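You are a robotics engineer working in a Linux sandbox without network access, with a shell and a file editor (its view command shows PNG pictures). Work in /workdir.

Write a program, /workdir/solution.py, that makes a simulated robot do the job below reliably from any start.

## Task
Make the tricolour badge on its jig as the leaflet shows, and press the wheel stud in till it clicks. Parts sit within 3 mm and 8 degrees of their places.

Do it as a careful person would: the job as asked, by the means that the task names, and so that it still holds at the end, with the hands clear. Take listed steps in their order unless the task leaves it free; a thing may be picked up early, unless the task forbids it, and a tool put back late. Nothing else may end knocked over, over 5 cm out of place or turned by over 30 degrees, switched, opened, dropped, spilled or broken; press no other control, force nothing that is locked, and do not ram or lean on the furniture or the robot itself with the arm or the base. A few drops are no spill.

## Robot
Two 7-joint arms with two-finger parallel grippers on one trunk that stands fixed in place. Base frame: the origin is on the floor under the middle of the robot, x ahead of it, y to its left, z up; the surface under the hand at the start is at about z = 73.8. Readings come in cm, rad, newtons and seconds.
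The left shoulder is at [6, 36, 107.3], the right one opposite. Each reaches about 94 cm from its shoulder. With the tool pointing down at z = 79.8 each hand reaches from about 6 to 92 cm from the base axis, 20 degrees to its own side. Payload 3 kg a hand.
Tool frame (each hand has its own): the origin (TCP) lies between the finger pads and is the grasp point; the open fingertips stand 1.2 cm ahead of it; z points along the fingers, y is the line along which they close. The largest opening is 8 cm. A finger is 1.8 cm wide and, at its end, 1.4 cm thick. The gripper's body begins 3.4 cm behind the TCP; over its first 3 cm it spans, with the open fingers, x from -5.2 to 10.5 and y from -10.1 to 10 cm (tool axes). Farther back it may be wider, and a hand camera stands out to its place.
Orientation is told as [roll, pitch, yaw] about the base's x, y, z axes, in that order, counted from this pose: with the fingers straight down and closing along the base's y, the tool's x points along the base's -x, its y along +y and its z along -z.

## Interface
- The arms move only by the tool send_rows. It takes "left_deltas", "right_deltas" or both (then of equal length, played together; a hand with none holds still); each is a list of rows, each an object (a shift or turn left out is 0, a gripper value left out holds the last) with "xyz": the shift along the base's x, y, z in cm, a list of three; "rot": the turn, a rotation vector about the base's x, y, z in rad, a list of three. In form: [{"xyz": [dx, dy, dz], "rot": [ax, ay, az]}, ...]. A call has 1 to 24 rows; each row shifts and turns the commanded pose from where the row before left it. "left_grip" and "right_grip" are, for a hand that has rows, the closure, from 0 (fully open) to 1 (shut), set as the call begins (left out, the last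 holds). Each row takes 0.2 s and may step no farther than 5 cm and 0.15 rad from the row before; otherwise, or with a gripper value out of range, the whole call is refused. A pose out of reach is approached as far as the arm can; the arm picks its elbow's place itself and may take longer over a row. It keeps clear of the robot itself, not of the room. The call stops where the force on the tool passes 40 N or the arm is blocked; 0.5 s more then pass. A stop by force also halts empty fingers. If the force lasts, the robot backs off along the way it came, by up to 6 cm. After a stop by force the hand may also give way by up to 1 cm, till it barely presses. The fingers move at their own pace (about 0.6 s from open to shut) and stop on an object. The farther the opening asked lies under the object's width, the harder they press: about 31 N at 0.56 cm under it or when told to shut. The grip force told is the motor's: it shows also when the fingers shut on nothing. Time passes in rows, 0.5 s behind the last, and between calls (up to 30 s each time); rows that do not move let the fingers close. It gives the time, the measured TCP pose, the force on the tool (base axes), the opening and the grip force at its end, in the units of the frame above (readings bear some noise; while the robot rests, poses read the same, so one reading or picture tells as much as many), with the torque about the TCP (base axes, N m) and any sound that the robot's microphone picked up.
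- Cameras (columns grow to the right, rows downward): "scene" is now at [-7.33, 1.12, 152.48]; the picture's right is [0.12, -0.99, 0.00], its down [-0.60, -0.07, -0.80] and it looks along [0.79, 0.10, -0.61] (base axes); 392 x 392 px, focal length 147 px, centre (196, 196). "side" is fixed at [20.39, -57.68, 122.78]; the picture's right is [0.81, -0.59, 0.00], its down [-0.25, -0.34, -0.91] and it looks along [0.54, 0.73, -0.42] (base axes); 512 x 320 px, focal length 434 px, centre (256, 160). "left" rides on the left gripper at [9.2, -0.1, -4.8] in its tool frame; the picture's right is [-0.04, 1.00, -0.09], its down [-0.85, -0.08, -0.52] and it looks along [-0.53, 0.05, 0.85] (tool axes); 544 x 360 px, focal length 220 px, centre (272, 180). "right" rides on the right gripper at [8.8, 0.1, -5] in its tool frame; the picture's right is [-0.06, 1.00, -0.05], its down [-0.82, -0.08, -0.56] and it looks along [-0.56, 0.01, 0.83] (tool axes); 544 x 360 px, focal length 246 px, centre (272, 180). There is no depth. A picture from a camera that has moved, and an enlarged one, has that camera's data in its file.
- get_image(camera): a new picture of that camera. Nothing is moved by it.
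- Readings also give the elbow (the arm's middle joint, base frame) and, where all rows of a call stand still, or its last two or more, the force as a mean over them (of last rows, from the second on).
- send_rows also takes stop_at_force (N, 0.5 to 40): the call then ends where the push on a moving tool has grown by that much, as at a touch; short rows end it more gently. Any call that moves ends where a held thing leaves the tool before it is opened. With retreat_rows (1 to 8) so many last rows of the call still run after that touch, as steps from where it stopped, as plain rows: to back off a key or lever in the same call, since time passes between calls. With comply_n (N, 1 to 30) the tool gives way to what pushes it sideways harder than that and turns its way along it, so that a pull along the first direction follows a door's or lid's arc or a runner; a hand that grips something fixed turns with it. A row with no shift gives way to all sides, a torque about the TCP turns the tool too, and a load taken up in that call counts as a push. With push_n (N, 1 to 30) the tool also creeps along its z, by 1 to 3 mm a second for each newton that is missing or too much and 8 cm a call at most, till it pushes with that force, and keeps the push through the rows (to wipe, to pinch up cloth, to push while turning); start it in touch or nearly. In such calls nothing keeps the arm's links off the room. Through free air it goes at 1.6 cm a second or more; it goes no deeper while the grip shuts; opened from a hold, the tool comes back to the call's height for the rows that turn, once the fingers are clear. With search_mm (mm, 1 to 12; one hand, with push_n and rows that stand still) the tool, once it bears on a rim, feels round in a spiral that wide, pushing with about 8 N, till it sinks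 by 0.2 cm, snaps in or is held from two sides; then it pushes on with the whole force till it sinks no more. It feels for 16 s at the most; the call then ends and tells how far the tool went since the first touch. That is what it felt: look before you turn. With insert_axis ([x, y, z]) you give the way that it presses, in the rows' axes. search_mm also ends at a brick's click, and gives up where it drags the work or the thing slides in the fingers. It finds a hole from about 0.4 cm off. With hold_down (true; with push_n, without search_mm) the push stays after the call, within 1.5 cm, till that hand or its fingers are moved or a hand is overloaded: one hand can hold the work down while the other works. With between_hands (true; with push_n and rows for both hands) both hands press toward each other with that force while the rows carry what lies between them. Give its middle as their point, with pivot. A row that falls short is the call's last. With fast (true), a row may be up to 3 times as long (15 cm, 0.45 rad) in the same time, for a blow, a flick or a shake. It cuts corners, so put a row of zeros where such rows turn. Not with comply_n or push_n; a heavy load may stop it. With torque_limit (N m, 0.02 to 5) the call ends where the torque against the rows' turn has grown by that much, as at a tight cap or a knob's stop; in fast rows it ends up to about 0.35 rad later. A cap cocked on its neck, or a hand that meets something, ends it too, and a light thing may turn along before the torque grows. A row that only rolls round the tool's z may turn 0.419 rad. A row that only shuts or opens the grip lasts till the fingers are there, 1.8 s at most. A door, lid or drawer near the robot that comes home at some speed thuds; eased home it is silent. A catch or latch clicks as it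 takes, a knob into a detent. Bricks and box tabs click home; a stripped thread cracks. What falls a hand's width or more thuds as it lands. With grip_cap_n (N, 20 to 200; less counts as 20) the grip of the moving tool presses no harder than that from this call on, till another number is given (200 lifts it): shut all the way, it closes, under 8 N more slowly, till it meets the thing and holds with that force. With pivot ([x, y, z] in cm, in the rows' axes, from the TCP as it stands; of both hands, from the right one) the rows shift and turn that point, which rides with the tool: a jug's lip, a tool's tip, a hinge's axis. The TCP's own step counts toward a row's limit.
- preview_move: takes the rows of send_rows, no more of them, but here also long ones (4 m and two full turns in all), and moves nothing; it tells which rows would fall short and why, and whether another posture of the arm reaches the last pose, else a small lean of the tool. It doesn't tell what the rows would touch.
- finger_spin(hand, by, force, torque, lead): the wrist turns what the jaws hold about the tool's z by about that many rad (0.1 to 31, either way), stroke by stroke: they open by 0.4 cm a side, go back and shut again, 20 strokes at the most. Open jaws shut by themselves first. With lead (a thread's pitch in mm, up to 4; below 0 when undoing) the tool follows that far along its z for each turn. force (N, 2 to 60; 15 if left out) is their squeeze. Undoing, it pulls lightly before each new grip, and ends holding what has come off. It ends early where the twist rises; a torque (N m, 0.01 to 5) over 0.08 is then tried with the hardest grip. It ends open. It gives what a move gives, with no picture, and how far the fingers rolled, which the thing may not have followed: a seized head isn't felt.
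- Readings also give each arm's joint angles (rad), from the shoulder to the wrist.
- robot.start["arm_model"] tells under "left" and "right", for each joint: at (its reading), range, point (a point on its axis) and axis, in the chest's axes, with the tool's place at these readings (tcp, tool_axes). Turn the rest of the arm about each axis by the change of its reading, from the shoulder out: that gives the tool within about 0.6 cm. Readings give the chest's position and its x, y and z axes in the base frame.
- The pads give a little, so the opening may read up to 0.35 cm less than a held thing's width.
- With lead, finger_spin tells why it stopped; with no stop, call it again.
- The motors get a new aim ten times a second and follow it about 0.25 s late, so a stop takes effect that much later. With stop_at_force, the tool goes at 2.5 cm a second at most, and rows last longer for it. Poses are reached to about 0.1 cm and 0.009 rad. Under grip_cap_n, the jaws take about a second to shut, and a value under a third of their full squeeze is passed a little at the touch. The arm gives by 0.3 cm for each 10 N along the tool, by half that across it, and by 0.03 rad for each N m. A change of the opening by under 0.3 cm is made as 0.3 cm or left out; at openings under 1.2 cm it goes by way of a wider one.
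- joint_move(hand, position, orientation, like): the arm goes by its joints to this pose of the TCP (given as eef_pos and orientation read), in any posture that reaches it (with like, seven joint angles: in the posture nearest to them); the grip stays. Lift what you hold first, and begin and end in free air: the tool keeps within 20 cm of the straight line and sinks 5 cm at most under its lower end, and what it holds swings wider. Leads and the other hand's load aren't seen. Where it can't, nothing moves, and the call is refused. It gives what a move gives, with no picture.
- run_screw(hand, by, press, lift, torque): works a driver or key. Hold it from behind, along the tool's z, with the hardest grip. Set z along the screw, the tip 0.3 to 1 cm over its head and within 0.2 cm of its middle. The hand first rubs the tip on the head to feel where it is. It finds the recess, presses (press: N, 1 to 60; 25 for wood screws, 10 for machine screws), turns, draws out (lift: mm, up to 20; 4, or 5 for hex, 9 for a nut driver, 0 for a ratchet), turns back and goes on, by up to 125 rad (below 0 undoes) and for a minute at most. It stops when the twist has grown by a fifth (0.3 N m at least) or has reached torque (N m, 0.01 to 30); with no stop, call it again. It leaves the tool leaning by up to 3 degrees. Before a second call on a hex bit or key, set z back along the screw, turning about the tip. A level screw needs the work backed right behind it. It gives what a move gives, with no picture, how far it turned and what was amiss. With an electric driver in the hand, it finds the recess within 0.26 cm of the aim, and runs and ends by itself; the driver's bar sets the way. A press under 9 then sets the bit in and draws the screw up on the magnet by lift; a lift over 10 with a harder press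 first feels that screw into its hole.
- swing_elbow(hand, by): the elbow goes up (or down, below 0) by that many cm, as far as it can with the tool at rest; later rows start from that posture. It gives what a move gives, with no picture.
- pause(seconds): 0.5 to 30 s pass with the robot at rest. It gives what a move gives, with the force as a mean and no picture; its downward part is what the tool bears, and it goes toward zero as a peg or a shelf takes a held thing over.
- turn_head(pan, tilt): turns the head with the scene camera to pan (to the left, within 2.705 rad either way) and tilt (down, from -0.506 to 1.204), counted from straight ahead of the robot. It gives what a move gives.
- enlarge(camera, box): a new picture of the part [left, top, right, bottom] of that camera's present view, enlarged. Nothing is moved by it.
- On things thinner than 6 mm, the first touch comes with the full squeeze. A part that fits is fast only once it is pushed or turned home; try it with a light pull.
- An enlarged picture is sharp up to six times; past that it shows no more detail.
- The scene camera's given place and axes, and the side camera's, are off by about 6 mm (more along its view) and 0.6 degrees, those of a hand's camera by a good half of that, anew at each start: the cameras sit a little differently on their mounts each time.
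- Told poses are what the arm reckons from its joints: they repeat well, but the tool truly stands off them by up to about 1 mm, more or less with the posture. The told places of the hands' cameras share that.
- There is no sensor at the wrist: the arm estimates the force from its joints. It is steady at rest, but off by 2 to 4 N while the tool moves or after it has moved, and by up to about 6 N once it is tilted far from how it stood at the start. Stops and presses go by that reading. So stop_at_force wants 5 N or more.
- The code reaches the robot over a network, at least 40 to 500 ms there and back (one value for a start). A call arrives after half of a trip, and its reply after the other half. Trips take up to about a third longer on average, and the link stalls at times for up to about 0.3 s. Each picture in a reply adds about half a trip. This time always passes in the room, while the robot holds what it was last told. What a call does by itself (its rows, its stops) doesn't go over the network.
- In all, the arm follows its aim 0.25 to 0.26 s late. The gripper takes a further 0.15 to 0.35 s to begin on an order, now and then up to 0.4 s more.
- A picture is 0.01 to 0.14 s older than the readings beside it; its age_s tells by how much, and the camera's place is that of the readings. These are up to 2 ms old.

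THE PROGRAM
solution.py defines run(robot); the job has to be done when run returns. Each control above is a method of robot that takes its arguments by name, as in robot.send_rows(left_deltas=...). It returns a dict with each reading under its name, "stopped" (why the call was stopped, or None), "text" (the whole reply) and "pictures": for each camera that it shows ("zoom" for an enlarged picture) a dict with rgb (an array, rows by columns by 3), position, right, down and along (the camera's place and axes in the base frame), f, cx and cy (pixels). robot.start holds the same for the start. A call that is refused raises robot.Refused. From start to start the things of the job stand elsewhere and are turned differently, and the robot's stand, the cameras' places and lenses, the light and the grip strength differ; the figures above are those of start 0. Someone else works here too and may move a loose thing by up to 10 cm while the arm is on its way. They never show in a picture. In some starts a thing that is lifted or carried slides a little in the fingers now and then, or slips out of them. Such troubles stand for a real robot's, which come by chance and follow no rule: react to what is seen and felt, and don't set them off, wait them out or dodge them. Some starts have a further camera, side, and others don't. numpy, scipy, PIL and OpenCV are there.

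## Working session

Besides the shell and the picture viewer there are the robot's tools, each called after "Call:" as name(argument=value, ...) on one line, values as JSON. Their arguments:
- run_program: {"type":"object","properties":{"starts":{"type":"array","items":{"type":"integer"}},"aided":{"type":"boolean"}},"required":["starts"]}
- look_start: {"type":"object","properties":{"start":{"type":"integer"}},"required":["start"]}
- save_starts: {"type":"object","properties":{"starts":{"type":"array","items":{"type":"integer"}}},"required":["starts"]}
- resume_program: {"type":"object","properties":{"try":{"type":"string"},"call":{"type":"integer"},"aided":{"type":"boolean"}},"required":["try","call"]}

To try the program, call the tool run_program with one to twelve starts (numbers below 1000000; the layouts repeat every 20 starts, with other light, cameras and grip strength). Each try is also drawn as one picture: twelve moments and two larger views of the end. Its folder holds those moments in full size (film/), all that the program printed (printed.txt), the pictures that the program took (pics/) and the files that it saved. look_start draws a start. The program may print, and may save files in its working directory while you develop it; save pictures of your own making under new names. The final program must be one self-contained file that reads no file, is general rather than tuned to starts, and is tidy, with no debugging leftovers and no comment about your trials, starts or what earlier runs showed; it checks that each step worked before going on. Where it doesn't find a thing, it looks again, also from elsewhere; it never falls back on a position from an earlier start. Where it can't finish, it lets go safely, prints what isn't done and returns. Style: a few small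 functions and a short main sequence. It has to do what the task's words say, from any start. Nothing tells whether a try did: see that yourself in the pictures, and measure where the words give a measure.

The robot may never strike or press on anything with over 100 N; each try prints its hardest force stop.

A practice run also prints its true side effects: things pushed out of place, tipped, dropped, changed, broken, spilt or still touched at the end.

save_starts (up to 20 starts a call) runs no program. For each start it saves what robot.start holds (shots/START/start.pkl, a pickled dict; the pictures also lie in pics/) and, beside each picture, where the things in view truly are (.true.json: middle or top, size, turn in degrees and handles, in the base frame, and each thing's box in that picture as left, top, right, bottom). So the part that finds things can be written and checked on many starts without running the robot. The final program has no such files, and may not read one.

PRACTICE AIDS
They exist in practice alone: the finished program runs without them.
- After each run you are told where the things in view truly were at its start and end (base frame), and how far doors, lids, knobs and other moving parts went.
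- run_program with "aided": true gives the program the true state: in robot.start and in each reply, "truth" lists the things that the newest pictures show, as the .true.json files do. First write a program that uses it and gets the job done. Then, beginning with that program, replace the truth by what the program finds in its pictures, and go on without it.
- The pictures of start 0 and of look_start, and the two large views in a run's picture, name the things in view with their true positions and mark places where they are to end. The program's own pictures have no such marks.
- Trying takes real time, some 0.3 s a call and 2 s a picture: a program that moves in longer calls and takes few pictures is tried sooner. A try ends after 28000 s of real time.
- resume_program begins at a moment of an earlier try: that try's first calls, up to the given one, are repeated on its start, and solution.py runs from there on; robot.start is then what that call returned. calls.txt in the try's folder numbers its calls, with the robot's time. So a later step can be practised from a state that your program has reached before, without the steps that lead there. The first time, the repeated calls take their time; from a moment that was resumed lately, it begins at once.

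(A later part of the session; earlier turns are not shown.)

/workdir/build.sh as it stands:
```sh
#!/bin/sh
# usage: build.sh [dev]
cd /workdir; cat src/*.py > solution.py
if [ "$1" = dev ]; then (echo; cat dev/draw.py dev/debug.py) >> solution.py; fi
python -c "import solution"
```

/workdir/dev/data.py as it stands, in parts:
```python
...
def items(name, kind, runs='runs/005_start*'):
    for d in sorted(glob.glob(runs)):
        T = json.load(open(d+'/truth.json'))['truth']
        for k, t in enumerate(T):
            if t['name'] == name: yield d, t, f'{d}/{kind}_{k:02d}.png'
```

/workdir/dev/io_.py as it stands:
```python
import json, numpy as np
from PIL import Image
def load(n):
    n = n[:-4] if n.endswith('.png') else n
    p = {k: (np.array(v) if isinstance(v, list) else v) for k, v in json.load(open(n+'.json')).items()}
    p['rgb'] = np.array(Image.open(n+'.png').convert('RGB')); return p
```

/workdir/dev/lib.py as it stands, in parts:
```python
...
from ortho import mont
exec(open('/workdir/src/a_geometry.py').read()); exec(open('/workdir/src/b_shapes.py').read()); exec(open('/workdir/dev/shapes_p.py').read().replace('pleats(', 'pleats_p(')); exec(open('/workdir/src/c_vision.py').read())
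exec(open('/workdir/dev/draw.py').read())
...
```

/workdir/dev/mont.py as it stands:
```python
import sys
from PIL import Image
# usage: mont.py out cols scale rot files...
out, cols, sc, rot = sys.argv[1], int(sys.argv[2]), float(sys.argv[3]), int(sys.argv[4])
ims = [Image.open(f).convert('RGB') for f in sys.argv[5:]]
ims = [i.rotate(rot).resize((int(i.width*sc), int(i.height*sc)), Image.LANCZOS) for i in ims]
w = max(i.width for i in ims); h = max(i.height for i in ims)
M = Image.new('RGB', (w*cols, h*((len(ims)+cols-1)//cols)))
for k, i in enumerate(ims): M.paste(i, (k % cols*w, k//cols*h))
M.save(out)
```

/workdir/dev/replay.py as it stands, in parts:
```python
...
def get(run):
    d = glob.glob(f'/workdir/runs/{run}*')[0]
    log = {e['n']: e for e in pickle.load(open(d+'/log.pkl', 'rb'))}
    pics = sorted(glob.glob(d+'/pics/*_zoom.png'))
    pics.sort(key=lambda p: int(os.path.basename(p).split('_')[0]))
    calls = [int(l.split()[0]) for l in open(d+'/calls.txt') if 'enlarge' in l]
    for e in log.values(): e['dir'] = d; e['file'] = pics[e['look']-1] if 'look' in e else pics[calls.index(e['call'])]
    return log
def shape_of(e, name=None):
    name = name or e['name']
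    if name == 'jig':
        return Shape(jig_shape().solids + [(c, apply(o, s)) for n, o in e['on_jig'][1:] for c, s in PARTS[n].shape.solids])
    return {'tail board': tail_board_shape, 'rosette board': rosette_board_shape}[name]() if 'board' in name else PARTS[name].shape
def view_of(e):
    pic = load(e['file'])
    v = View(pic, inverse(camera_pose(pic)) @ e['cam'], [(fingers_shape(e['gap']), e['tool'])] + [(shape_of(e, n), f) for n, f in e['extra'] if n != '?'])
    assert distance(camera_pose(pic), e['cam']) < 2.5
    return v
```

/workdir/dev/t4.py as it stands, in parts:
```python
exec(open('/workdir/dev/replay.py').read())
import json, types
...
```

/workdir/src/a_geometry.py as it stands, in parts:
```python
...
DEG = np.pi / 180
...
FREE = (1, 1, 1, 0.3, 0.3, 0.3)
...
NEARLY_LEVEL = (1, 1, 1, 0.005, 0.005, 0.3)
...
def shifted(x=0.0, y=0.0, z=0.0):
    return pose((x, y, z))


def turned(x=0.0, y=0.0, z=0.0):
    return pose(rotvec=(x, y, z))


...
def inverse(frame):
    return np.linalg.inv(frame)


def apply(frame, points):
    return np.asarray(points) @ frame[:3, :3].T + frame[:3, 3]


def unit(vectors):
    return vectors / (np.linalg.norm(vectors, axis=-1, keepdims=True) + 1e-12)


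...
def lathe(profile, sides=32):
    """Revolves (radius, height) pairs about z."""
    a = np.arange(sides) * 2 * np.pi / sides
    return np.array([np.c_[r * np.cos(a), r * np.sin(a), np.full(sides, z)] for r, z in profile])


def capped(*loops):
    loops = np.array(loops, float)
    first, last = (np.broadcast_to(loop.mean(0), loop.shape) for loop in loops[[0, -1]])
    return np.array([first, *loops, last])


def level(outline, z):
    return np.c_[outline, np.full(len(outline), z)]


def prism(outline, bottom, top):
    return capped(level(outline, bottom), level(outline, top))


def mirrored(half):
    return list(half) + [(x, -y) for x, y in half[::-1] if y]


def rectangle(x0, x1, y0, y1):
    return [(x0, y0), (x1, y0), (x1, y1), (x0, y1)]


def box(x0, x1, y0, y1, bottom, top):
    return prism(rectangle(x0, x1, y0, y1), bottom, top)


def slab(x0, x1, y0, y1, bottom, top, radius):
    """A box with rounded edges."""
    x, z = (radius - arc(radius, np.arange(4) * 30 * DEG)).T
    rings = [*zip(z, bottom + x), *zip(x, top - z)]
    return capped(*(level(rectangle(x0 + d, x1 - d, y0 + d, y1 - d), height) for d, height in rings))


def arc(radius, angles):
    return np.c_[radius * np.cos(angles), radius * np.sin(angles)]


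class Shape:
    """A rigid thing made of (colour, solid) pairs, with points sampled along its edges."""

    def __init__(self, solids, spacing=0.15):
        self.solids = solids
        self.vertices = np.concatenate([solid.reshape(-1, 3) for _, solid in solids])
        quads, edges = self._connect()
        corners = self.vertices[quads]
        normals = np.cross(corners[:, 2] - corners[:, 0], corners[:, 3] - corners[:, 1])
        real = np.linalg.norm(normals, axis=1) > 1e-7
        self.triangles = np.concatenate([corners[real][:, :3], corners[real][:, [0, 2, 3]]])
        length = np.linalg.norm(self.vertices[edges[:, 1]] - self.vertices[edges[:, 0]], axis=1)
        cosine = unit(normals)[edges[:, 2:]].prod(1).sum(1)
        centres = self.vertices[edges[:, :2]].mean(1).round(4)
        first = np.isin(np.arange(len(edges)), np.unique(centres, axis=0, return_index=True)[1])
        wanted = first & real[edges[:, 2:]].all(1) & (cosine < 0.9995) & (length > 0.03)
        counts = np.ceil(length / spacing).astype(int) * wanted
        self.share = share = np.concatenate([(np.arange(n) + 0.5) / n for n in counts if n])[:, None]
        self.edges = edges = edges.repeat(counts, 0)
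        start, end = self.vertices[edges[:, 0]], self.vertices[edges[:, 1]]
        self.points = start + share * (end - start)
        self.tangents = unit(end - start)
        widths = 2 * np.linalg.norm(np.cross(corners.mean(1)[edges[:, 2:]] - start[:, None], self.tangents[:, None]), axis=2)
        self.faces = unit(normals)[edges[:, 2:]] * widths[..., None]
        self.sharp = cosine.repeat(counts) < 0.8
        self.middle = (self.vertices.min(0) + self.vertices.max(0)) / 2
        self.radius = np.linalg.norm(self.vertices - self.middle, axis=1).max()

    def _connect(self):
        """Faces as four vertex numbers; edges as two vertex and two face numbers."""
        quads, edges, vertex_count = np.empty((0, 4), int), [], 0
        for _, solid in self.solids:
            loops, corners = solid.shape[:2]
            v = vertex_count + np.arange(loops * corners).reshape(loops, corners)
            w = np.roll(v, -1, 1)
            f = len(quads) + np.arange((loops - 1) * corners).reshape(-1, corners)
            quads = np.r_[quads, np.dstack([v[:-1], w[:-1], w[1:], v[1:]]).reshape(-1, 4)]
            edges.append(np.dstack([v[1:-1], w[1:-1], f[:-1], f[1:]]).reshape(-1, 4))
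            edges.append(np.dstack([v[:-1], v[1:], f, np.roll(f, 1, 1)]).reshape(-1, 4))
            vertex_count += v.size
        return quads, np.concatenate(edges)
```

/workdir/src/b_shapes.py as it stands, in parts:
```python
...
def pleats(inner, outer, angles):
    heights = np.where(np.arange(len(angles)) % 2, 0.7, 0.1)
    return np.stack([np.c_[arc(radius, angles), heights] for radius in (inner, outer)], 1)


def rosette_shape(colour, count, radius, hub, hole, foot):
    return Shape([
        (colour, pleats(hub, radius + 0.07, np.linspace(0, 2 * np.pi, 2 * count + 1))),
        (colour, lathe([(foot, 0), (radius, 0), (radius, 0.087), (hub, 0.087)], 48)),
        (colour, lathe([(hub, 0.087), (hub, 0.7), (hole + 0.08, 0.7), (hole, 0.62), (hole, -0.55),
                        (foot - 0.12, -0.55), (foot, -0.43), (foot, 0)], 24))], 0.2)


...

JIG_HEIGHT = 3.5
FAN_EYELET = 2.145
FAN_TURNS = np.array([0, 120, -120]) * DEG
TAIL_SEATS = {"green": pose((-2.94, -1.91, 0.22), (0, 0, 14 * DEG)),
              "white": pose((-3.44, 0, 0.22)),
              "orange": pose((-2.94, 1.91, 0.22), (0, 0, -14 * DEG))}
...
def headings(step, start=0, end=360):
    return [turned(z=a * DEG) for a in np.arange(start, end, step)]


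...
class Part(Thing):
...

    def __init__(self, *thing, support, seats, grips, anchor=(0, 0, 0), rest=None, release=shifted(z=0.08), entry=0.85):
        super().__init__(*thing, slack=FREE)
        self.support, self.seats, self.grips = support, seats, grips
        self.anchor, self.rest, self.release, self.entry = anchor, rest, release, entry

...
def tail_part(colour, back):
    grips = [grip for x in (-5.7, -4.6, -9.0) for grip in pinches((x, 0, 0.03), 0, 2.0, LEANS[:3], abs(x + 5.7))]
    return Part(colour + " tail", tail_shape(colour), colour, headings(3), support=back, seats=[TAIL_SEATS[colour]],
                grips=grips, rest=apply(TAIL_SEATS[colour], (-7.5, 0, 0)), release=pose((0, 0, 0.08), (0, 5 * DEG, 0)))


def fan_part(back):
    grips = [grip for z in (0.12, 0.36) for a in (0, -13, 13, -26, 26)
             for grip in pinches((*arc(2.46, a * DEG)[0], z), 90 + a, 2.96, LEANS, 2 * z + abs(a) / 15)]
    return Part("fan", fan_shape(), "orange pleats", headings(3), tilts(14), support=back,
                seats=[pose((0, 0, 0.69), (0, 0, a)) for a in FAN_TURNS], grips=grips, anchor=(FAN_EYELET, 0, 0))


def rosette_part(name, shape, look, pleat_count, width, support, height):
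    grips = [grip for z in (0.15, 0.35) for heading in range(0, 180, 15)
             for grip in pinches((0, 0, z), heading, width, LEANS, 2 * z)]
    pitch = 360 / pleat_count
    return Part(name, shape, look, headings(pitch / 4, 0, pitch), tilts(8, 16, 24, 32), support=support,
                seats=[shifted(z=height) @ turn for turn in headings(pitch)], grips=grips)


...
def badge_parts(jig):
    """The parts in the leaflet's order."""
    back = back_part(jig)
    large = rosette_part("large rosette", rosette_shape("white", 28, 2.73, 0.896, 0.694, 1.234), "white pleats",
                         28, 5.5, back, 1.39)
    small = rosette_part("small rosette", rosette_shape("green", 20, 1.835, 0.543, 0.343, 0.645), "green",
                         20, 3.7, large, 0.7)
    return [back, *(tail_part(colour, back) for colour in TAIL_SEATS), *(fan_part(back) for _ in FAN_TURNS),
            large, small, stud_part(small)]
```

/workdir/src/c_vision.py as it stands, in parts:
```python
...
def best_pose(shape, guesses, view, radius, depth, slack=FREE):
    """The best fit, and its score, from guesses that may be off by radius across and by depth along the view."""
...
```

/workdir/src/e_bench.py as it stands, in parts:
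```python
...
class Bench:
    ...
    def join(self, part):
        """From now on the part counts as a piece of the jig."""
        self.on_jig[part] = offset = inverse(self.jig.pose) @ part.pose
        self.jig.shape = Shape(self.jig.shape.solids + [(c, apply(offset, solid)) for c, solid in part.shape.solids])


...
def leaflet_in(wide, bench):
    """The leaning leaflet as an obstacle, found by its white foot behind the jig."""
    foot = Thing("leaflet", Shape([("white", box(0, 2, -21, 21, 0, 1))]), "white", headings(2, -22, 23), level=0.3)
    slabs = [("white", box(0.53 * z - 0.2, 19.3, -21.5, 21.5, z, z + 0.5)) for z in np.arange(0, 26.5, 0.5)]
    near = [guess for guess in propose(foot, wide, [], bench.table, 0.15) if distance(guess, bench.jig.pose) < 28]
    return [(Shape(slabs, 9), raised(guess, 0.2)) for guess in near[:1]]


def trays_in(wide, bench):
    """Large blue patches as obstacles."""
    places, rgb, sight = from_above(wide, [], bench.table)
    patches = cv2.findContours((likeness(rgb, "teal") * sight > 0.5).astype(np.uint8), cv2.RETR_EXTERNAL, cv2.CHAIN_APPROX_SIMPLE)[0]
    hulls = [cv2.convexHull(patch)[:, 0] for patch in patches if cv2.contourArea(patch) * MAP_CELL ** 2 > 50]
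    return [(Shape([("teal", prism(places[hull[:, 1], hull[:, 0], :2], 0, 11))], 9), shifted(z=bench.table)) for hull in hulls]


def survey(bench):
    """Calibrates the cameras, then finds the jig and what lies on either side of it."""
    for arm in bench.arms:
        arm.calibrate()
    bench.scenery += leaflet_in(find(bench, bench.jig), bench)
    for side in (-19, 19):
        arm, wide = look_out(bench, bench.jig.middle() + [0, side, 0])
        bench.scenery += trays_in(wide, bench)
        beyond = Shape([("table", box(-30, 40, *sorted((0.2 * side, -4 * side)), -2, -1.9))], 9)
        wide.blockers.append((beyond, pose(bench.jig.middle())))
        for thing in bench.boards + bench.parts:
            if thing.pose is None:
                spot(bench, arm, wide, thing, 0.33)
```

View /tmp/m.png

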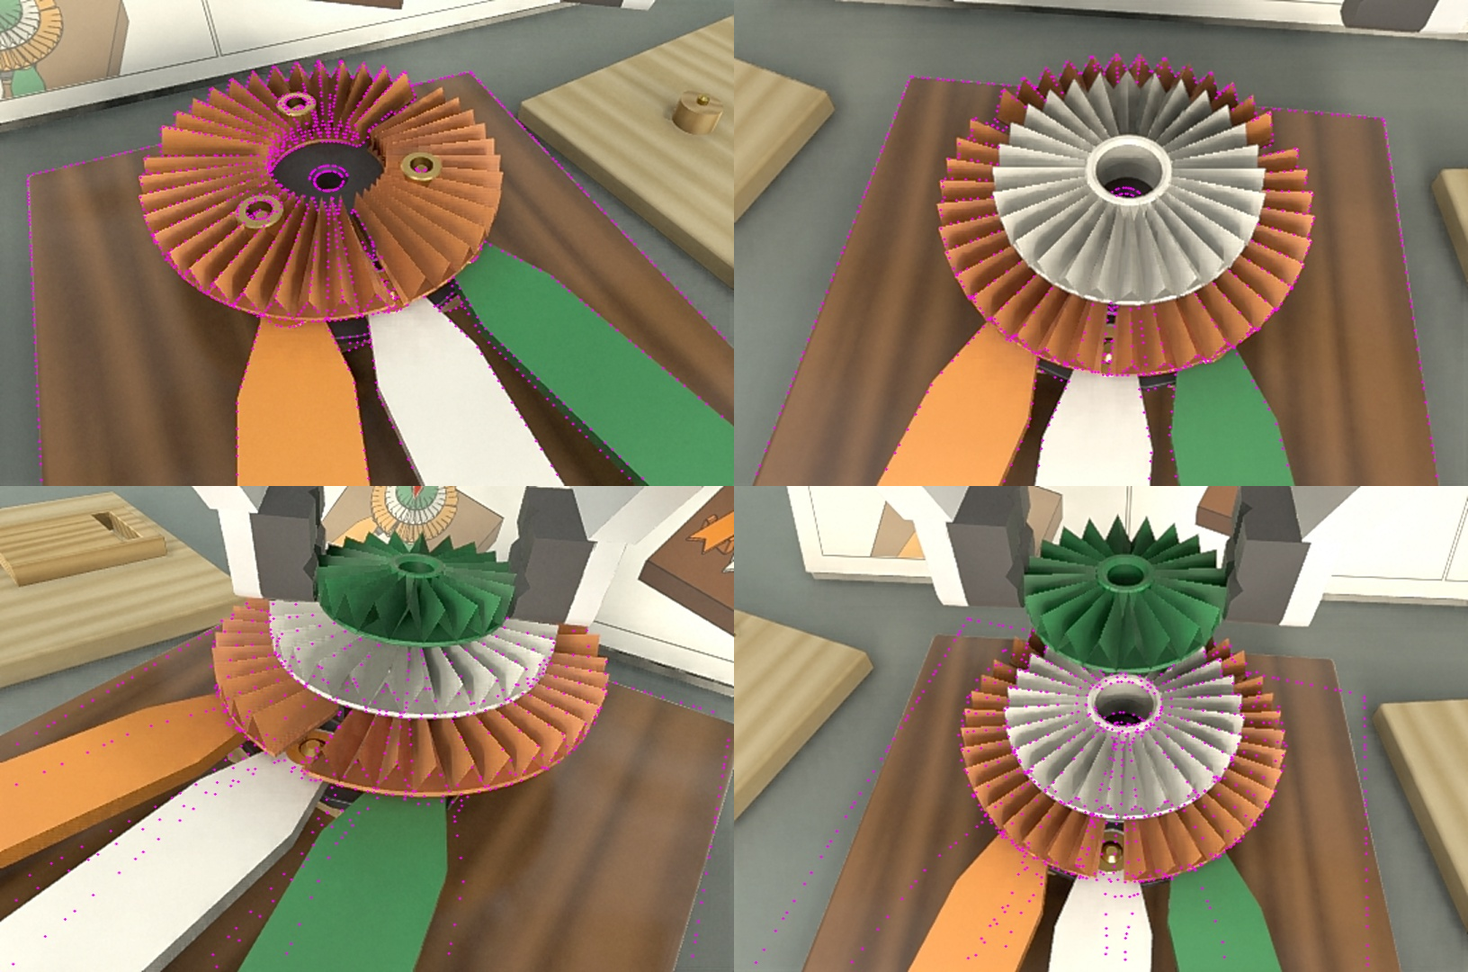

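```bash
cd /workdir && python dev/mont.py /tmp/m.png 2 0.8 0 runs/010_start24/o084.jpg runs/010_start24/o089.jpg runs/010_start24/o091.jpg runs/010_start24/o097.jpg; grep -n -A28 "#083" runs/010_start24/printed.txt | cut -c1-200
```

```text
188:  #083 insert/check_hold large rosette: [0.58] [72.44  9.4  79.74] tilt 0.6 yaw 7.6 d [0.01 0.02 0.02]
189-  #084 check_hold/check_jig jig: [0.58] [72.38  9.43 78.24] tilt 0.4 yaw 8.0 d [-0.03  0.01  0.01]
190-     rel [ 0.03 -0.08  0.1 ] [-0.29 -0.21 -0.44]
191-     [179] t=251.9 left 1 rows {'grip_cap_n': 20, 'left_grip': 0.2662500000000001} -> [72.34  9.44 81.09] F [1.9, -0.5, 1.2] gap 5.87  
192-  #085 move_part/on_seat large rosette: [0.65] [72.34  9.37 79.66] tilt 0.0 yaw 7.8 d [-0.06 -0.12  0.03]
193-  #086 on_seat/check_jig jig: [0.47 0.48] [72.39  9.37 78.24] tilt 0.2 yaw 7.7 d [ 0.01 -0.05 -0.  ]
194-     rel [-0.07 -0.05  0.03] [ 0.11 -0.13  0.02]
195-SEAT large rosette True [-0.03 -0.05 -0.  ] [0.   0.   0.02]
196-PLAN [184] small rosette right cost 1.18 grip [-0.18 -0.1   1.33] w 3.7 c 0.80 pick [ 70.   -17.7   77.62   0.07  -0.16   0.44] place [72.22  9.25 81.74  0.1  -0.14  0.66] real 248
197-     [186] t=265.9 right 1 rows {'grip_cap_n': 20, 'right_grip': 0.4125} -> [ 70.09 -17.73  82.56] F [0.6, -1.0, 1.6] gap 4.75  
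198-  #087 move_part/pick small rosette: [0.71] [ 70.13 -17.61  76.34] tilt 0.0 yaw -4.9 d [-0.06  0.    0.05]
199-     [189] t=269.4 right 8 rows {'stop_at_force': 8} -> [ 69.93 -17.74  77.64] F [-0.4, -1.5, 1.0] gap 4.75  
200-     feel error [-0.01 -0.04 -0.03  0.28 -0.09 -0.05]
201-     [190] t=271.0 right 1 rows {'grip_cap_n': 20, 'right_grip': 1.0} -> [ 69.91 -17.67  77.65] F [-1.1, -1.9, 0.8] gap 3.58  
202-  #088 insert/check_hold small rosette: [0.53] [72.48  9.46 82.9 ] tilt 0.3 yaw 8.3 d [ 0.04  0.14 -0.11]
203-  #089 check_hold/check_jig jig: [0.57] [72.28  9.44 78.45] tilt 0.4 yaw 7.4 d [-0.11  0.06  0.21]
204-     rel [0.19 0.02 2.36] [-0.01 -0.5   0.9 ]
205-  #090 line_up/check_hold small rosette: [0.57] [72.32  9.47 81.74] tilt 0.2 yaw 7.3 d [ 0.05 -0.04  0.04]
206-  #091 check_hold/check_jig jig: [0.56] [72.28  9.45 78.44] tilt 0.4 yaw 7.5 d [ 0.    0.01 -0.01]
207-     rel [0.04 0.03 1.21] [-0.14 -0.21 -0.21]
208-     [197] t=281.5 right 7 rows {'stop_at_force': 8} -> [71.92  9.23 81.95] F [0.0, -1.7, 1.8] gap 3.59  
209-     feel error [-0.09 -0.01 -0.04  0.3   0.05  0.16]
210-  #092 insert/check_hold small rosette: [0.6] [72.17  9.41 80.59] tilt 0.7 yaw 7.6 d [-0.02 -0.03  0.02]
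211-  #093 check_hold/check_jig jig: [0.33 0.34] NONE [72.14  9.38 78.38] tilt 0.1 yaw 11.4 d [-0.14 -0.07 -0.06]
212-small rosette: the jig isn't where it was; trying again
213-     [199] t=287.8 right 1 rows {'grip_cap_n': 20, 'right_grip': 1.0} -> [71.94  9.23 81.98] F [0.0, -1.6, 1.5] gap 3.59  
214-     [201] t=294.4 right 10 rows {'stop_at_force': 8} -> [46.87 -0.16 76.97] F [-1.2, -1.8, 1.3] gap 3.59  
215-     feel error [-0.01 -0.02  0.02 -0.12  0.11  0.08]
216-     [202] t=295.9 right 1 rows {'grip_cap_n': 20, 'right_grip': 0.47625000000000006} -> [46.86 -0.15 76.97] F [-1.3, -2.1, 1.2] gap 4.19  
```

View /tmp/m.png

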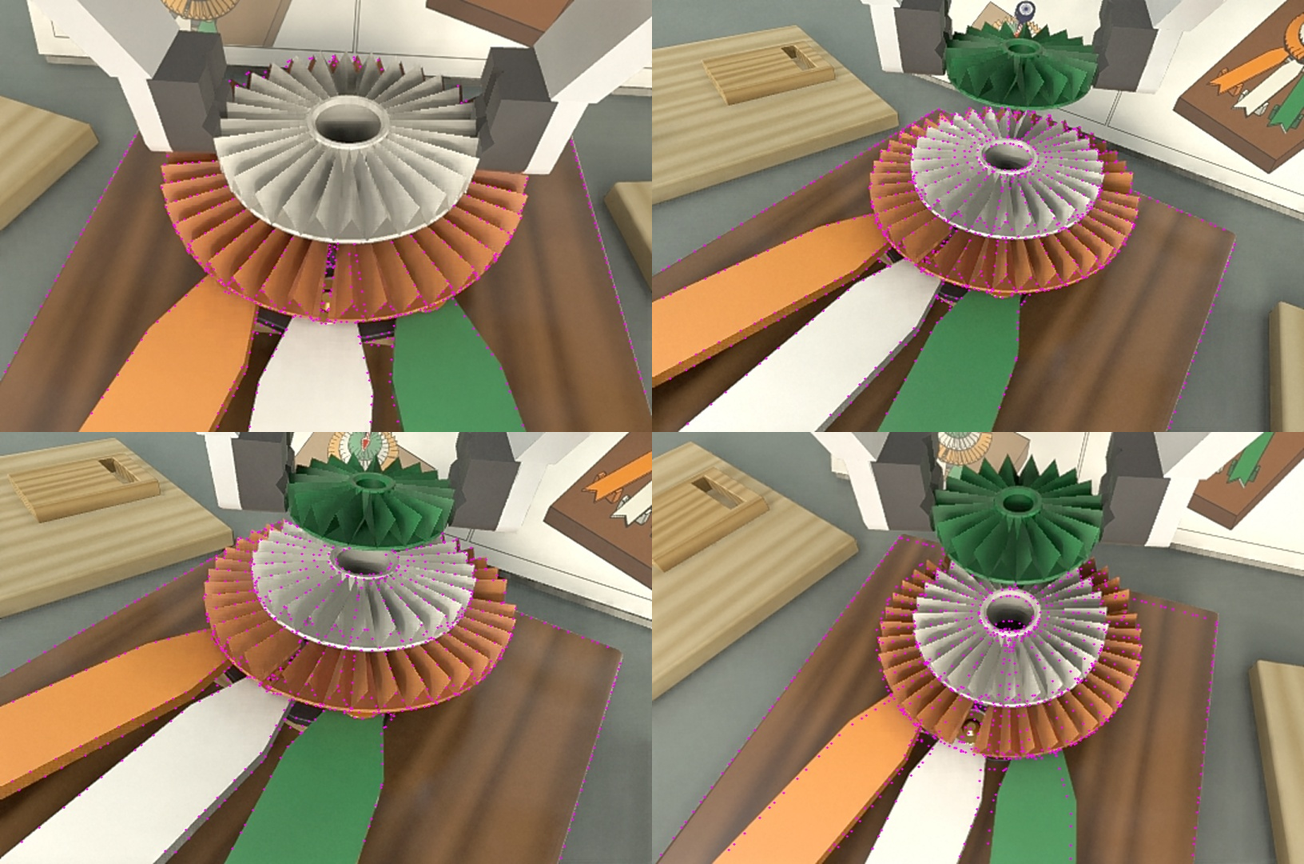

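```bash
cd /workdir && cp -r src dev/src_v1 && python - <<'EOF'
import re
p='src/a_geometry.py'; s=open(p).read()
old=s[s.index('class Shape:'):]
new='''class Shape:
    """A rigid thing made of solids, with points sampled along their edges, and of covers, which only hide."""

    def __init__(self, solids, spacing=0.15, covers=()):
        self.solids, self.covers = list(solids), list(covers)
        self.vertices, quads, edges = connect(self.solids + self.covers)
        self.middle = (self.vertices.min(0) + self.vertices.max(0)) / 2
        self.radius = np.linalg.norm(self.vertices - self.middle, axis=1).max()
        corners = self.vertices[quads]
        normals = np.cross(corners[:, 2] - corners[:, 0], corners[:, 3] - corners[:, 1])
        real, normals = np.linalg.norm(normals, axis=1) > 1e-7, unit(normals)
        self.triangles = np.concatenate([corners[real][:, :3], corners[real][:, [0, 2, 3]]])

        edges = edges[edges[:, 0] < sum(solid.size for solid in self.solids) / 3]
        edges = edges[np.sort(np.unique(self.vertices[edges[:, :2]].mean(1).round(4), axis=0, return_index=True)[1])]
        length = np.linalg.norm(self.vertices[edges[:, 1]] - self.vertices[edges[:, 0]], axis=1)
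        cosine = normals[edges[:, 2:]].prod(1).sum(1)
        counts = np.ceil(length / spacing).astype(int) * (real[edges[:, 2:]].all(1) & (cosine < 0.9995) & (length > 0.03))
        share = np.concatenate([(np.arange(n) + 0.5) / n for n in counts if n])[:, None]
        start, end = self.vertices[edges[:, :2].repeat(counts, 0).T]
        faces = edges[:, 2:].repeat(counts, 0)
        self.points, self.tangents = start + share * (end - start), unit(end - start)
        self.sharp = cosine.repeat(counts) < 0.8
        widths = 2 * np.linalg.norm(np.cross(corners.mean(1)[faces] - start[:, None], self.tangents[:, None]), axis=2)
        self.faces = normals[faces] * widths[..., None]


def connect(solids):
    """The solids' vertices, their faces as four vertex numbers, and their edges as two vertex and two face numbers."""
    vertices, quads, edges = np.empty((0, 3)), np.empty((0, 4), int), []
    for solid in solids:
        v = len(vertices) + np.arange(solid.size // 3).reshape(solid.shape[:2])
        w, f = np.roll(v, -1, 1), v[:-1] - len(vertices) + len(quads)
        vertices = np.r_[vertices, solid.reshape(-1, 3)]
        quads = np.r_[quads, np.dstack([v[:-1], w[:-1], w[1:], v[1:]]).reshape(-1, 4)]
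        edges += [np.dstack([v[1:-1], w[1:-1], f[:-1], f[1:]]), np.dstack([v[:-1], v[1:], f, np.roll(f, 1, 1)])]
    return vertices, quads, np.concatenate([table.reshape(-1, 4) for table in edges])


'''
open(p,'w').write(s.replace(old,new))

p='src/b_shapes.py'; s=open(p).read()
a=s.index('def rosette_shape'); b=s.index('JIG_HEIGHT = 3.5')
s=s[:a]+'''def rosette_shape(count, radius, hub, hole, foot):
    return Shape([
        pleats(hub, radius + 0.07, np.linspace(0, 2 * np.pi, 2 * count + 1)),
        lathe([(foot, 0), (radius, 0), (radius, 0.087), (hub, 0.087)], 48),
        lathe([(hub, 0.087), (hub, 0.7), (hole + 0.08, 0.7), (hole, 0.62), (hole, -0.55),
               (foot - 0.12, -0.55), (foot, -0.43), (foot, 0)], 24)], 0.2)


def fan_shape():
    share = np.linspace(-1, 1, 27)
    inner, outer = arc(1.33, 0.967 * share), arc(3.95, 1.02 * share)
    sheet = np.stack([level(inner, 0), level(outer, 0), level(outer, 0.09), level(inner, 0.09)], 1)
    eyelet = lathe([(0.458, 0.65), (0.458, 0.705), (0.27, 0.705), (0.27, 0)], 20) + [FAN_EYELET, 0, 0]
    return Shape([pleats(1.34, 4.01, 0.988 * share), capped(*sheet), eyelet], 0.2)


def tail_shape():
    outline = mirrored([*arc(0.55, np.arange(4) * 30 * DEG), (-0.37, 0.58), (-1.8, 1), (-10, 1), (-9, 0)])
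    eyelet = lathe([(0.27, 0), (0.27, -0.01), (0.53, -0.01), (0.53, 0.31), (0.27, 0.31), (0.27, 0.3)], 20)
    return Shape([prism(outline, 0, 0.3), eyelet])


def back_shape():
    def pin(x, y, z, height):
        return lathe([(0, 0), (0.22, 0), (0.22, height - 0.11), (0.12, height), (0, height)], 12) + [x, y, z]

    bar = rectangle(0.75, 1.45, -1.8, 1.8)
    return Shape([
        lathe([(0.34, 0), (2.7, 0), (2.7, 0.69), (0.44, 0.69), (0.34, 0.6), (0.34, 0)], 48),
        prism(mirrored([(-1.5, 2.33), (-3.37, 2.58), (-3.97, 0.81)]), 0.003, 0.22),
        capped(level(rectangle(0.87, 1.33, -1.68, 1.68), -0.6), level(bar, -0.48), level(bar, 0)),
        *(pin(x, y, 0.69, 0.56) for x, y in arc(FAN_EYELET, FAN_TURNS)),
        *(pin(*seat[:3, 3], 0.46) for seat in TAIL_SEATS.values()),
        *(apply(turned(z=a + np.pi), box(1.56, 2.62, -0.03, 0.03, 0.69, 1.1)) for a in FAN_TURNS)])


def stud_shape():
    return Shape([lathe([(0.29, 0), (1.2, 0), (1.2, 0.7), (1.1, 0.8), (0, 0.8)]),
                  lathe([(0, -2.6), (0.17, -2.6), (0.29, -2.48), (0.29, 0)], 20),
                  lathe([(0.85, 0.8), (0.85, 0.805), (0, 0.805)])], 0.1)


def slotted_block(origin):
    outer, slot = rectangle(-3.57, 2.29, -2.25, 2.25), rectangle(0.68, 1.46, -1.85, 1.85)
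    return np.array([level(slot, -0.8), level(outer, -0.8), level(outer, 0), level(slot, 0), level(slot, -0.8)]) + origin


def jig_shape():
    steps = mirrored([(0.8, 1.5), (0.8, 1.22), (0.68, 1.1), (0.2, 1.1)])
    rest = capped(*[[(-0.4, y, -0.8), (0.4, y, -0.8), (0.4, y, z), (-0.4, y, z)] for z, y in steps])
    return Shape([slab(-15.15, 4.83, -6.8, 6.8, -JIG_HEIGHT, -0.79, 0.28), slotted_block(0),
                  *(apply(seat @ shifted(-7.5, 0, -0.235), rest) for seat in TAIL_SEATS.values())], 0.25)


def tail_board_shape():
    risers = [box(x - 0.37, x + 0.37, y - 0.7, y + 0.7, 0.9, 1.8) for x in (-1.4, -8.0) for y in (-4.8, 0, 4.8)]
    return Shape([slab(-10.75, 10.75, -7.5, 7.5, 0, 0.95, 0.15), slotted_block([7.2, 0, 1.75]), *risers], 0.3)


def rosette_board_shape():
    def tube(x, y, outer, inner, top):
        return lathe([(inner, 0.9), (outer, 0.9), (outer, top), (inner, top), (inner, 0.9)], 16) + [x, y, 0]

    holders = [tube(-6.2, -4.8, 1.7, 1.33, 1.88), tube(1.4, -4.8, 1.1, 0.73, 1.88), tube(7.6, -4.8, 0.8, 0.36, 3.7),
               *(tube(x, 4.8, 0.8, 0, 1.8) for x in (-7.2, -0.4, 6.4))]
    return Shape([slab(-10.75, 10.75, -9.5, 9.5, 0, 0.95, 0.15), *holders], 0.3)


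def fingers_shape(gap):
    pad = [(-0.9, -0.57), (0.9, -0.57), (0.9, 0.86), (0.66, 1.2), (-0.66, 1.2), (-0.9, 0.86)]
    link = capped(level(rectangle(-0.9, 0.9, 0.78, 1.44), -0.57),
                  *(level(rectangle(-1.05, 1.05, 1.76, 2.55), z) for z in (-2.23, -3.4)))
    finger = [prism(pad, 0, 0.95)[..., [0, 2, 1]], prism(pad, 0.95, 1.44)[..., [0, 2, 1]], link]
    return Shape([(solid + [0, gap / 2, 0]) * [1, side, 1] for side in (1, -1) for solid in finger], 0.1)


'''+s[b:]
s=s.replace('tail_shape(colour), colour','tail_shape(), colour').replace('rosette_shape("white", ','rosette_shape(').replace('rosette_shape("green", ','rosette_shape(')
s=s.replace('''    def __init__(self, *thing, support, seats, grips, anchor=(0, 0, 0), rest=None, release=shifted(z=0.08), entry=0.85):
        super().__init__(*thing, slack=FREE)
        self.support, self.seats, self.grips = support, seats, grips
''','''    def __init__(self, *thing, support, seats, grips, pleated=False, anchor=(0, 0, 0), rest=None,
                 release=shifted(z=0.08), entry=0.85):
        super().__init__(*thing, slack=FREE)
        self.support, self.seats, self.grips, self.pleated = support, seats, grips, pleated
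''')
s=s.replace('grips=grips, anchor=(FAN_EYELET, 0, 0))','grips=grips, pleated=True, anchor=(FAN_EYELET, 0, 0))').replace('for turn in headings(pitch)], grips=grips)','for turn in headings(pitch)], grips=grips, pleated=True)')
open(p,'w').write(s)

p='src/e_bench.py'; s=open(p).read()
s=s.replace('''        """From now on the part counts as a piece of the jig."""
        self.on_jig[part] = offset = inverse(self.jig.pose) @ part.pose
        self.jig.shape = Shape(self.jig.shape.solids + [(c, apply(offset, solid)) for c, solid in part.shape.solids])
''','''        """From now on the part counts as a piece of the jig. Pleats can still turn a little, so they only cover."""
        self.on_jig[part] = inverse(self.jig.pose) @ part.pose
        solids = [apply(self.on_jig[part], solid) for solid in part.shape.solids]
        covers = [solids.pop(0)] if part.pleated else []
        self.jig.shape = Shape(self.jig.shape.solids + solids, covers=self.jig.shape.covers + covers)
''')
s=s.replace('Shape([("white", box(0, 2, -21, 21, 0, 1))])','Shape([box(0, 2, -21, 21, 0, 1)])').replace('[("white", box(0.53 * z - 0.2, 19.3, -21.5, 21.5, z, z + 0.5)) for','[box(0.53 * z - 0.2, 19.3, -21.5, 21.5, z, z + 0.5) for').replace('[("teal", prism(places[hull[:, 1], hull[:, 0], :2], 0, 11))]','[prism(places[hull[:, 1], hull[:, 0], :2], 0, 11)]').replace('[("table", box(-30, 40, *sorted((0.2 * side, -4 * side)), -2, -1.9))]','[box(-30, 40, *sorted((0.2 * side, -4 * side)), -2, -1.9)]')
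open(p,'w').write(s)

p='dev/replay.py'; s=open(p).read()
s=s.replace("""        return Shape(jig_shape().solids + [(c, apply(o, s)) for n, o in e['on_jig'][1:] for c, s in PARTS[n].shape.solids])""","""        J = e['on_jig'][1:]
        return Shape(jig_shape().solids + [apply(o, s) for n, o in J for s in PARTS[n].shape.solids[PARTS[n].pleated:]], covers=[apply(o, PARTS[n].shape.solids[0]) for n, o in J if PARTS[n].pleated])""")
open(p,'w').write(s)
EOF
./build.sh dev && cat > dev/t5.py <<'EOF'
exec(open('/workdir/dev/replay.py').read())
for run in ('010_start22','010_start24'):
    L = get(run)
    for n, e in L.items():
        if e['name'] != 'jig' or not 70 <= n <= 101: continue
        v = view_of(e); J = e['on_jig'][1:]
        B = shape_of(e)
        A = Shape(jig_shape().solids + [apply(o, s) for m, o in J if not PARTS[m].pleated for s in PARTS[m].shape.solids], covers=[apply(o, s) for m, o in J if PARTS[m].pleated for s in PARTS[m].shape.solids])
        out = f"{n} {e['arm'][0]} old {e['T'][:3,3]} {max(e['scores']):.2f}"
        for S in (A, B):
            T, s = best_pose(S, [e['guess']], v, 1, 1, NEARLY_LEVEL)
            out += f" | {T[:3,3]-e['T'][:3,3]} {np.arctan2(T[1,0],T[0,0])/DEG:.1f} {s:.2f}"
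        print(out)
EOF
python dev/t5.py
```

```text
71 r old [75.87 -0.99 76.87] 0.55 | [-0.01  0.01  0.  ] -5.9 0.50 | [ 0.01 -0.04  0.04] -6.0 0.56
74 r old [75.9  -1.07 76.88] 0.48 | [ 0.   -0.    0.01] -5.9 0.59 | [0.01 0.   0.  ] -5.9 0.54
76 r old [75.89 -1.07 76.88] 0.49 | [ 0.01 -0.   -0.  ] -5.9 0.53 | [ 0.01  0.   -0.01] -5.9 0.52
78 r old [75.92 -1.09 76.85] 0.50 | [-0.02 -0.09 -0.03] -6.4 0.51 | [ 0.01  0.   -0.01] -5.9 0.60
80 r old [75.87 -1.05 76.82] 0.42 | [-0.   -0.13 -0.08] -5.8 0.40 | [-0.02 -0.1  -0.14] -5.6 0.38
83 r old [75.81 -0.95 76.91] 0.40 | [-0.06 -0.01  0.04] -5.5 0.49 | [-0.02 -0.01  0.01] -5.7 0.50
85 r old [75.85 -0.99 76.9 ] 0.41 | [-0.04 -0.01  0.02] -5.8 0.51 | [-0.   -0.01 -0.  ] -5.9 0.54
87 r old [75.81 -1.01 76.92] 0.34 | [-0.01  0.   -0.  ] -5.9 0.61 | [-0.01  0.01 -0.  ] -5.8 0.55
91 r old [75.89 -0.97 76.88] 0.36 | [-0.05 -0.01  0.03] -5.8 0.55 | [-0.03 -0.01  0.02] -6.0 0.52
95 r old [75.86 -1.01 76.87] 0.36 | [-0.05 -0.01  0.04] -5.8 0.55 | [-0.02 -0.    0.01] -6.0 0.52
99 r old [75.85 -0.99 76.89] 0.35 | [-0.04 -0.01  0.03] -5.8 0.59 | [-0.02 -0.    0.01] -5.9 0.54
71 r old [72.34  9.43 78.46] 0.58 | [-0.04  0.02  0.03] 7.3 0.60 | [-0.03  0.01  0.03] 7.3 0.65
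73 r old [72.36  9.42 78.45] 0.62 | [-0.02  0.01  0.02] 7.2 0.64 | [-0.01  0.01  0.01] 7.2 0.70
75 r old [72.34  9.41 78.43] 0.66 | [-0.03  0.01  0.02] 7.2 0.69 | [-0.02  0.    0.01] 7.2 0.71
77 r old [72.33  9.44 78.48] 0.52 | [ 0.01  0.   -0.01] 7.4 0.53 | [ 0.    0.   -0.01] 7.4 0.58
80 l old [72.35  9.45 78.2 ] 0.57 | [ 0.02 -0.   -0.02] 7.9 0.53 | [ 0.01 -0.   -0.01] 7.9 0.52
82 l old [72.41  9.41 78.23] 0.62 | [ 0.01 -0.01 -0.01] 7.8 0.60 | [ 0.   -0.01 -0.01] 7.8 0.56
84 l old [72.38  9.43 78.24] 0.58 | [ 0.05 -0.02 -0.02] 7.7 0.65 | [ 0.04 -0.02 -0.02] 7.7 0.62
86 l old [72.39  9.37 78.24] 0.48 | [ 0.03  0.01 -0.01] 7.9 0.54 | [ 0.02  0.01 -0.01] 7.9 0.51
89 r old [72.28  9.44 78.45] 0.57 | [ 0.07  0.06 -0.05] 7.7 0.57 | [ 0.03  0.05 -0.06] 7.5 0.55
91 r old [72.28  9.45 78.44] 0.56 | [ 0.06  0.05 -0.03] 7.7 0.62 | [ 0.04  0.03 -0.05] 7.5 0.54
93 r old [72.14  9.38 78.38] 0.34 | [0.26 0.07 0.01] 7.7 0.54 | [-0.03  0.03  0.  ] 7.5 0.44
97 l old [72.15  9.38 78.18] 0.35 | [0.34 0.05 0.03] 8.0 0.57 | [ 0.02  0.   -0.  ] 7.2 0.36
101 l old [72.14  9.34 78.19] 0.35 | [0.33 0.05 0.02] 7.9 0.53 | [ 0.02  0.   -0.02] 7.2 0.35
```

```bash
cd /workdir && python dev/mont.py /tmp/m.png 2 0.8 0 runs/010_start22/o078.jpg runs/010_start22/o080.jpg runs/010_start22/o083.jpg runs/010_start22/o087.jpg; grep -h "feel error" runs/010_*/printed.txt | sed 's/[][]//g' | awk '{print $3,$4,$5}' | python -c "
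import sys,numpy as np
a=np.loadtxt(sys.stdin); print(len(a), a.mean(0), a.std(0), abs(a).max(0))"
```

```text
80 [ 0.01125 -0.00425  0.008  ] [0.04965821 0.04841939 0.05559676] [0.15 0.13 0.13]
```

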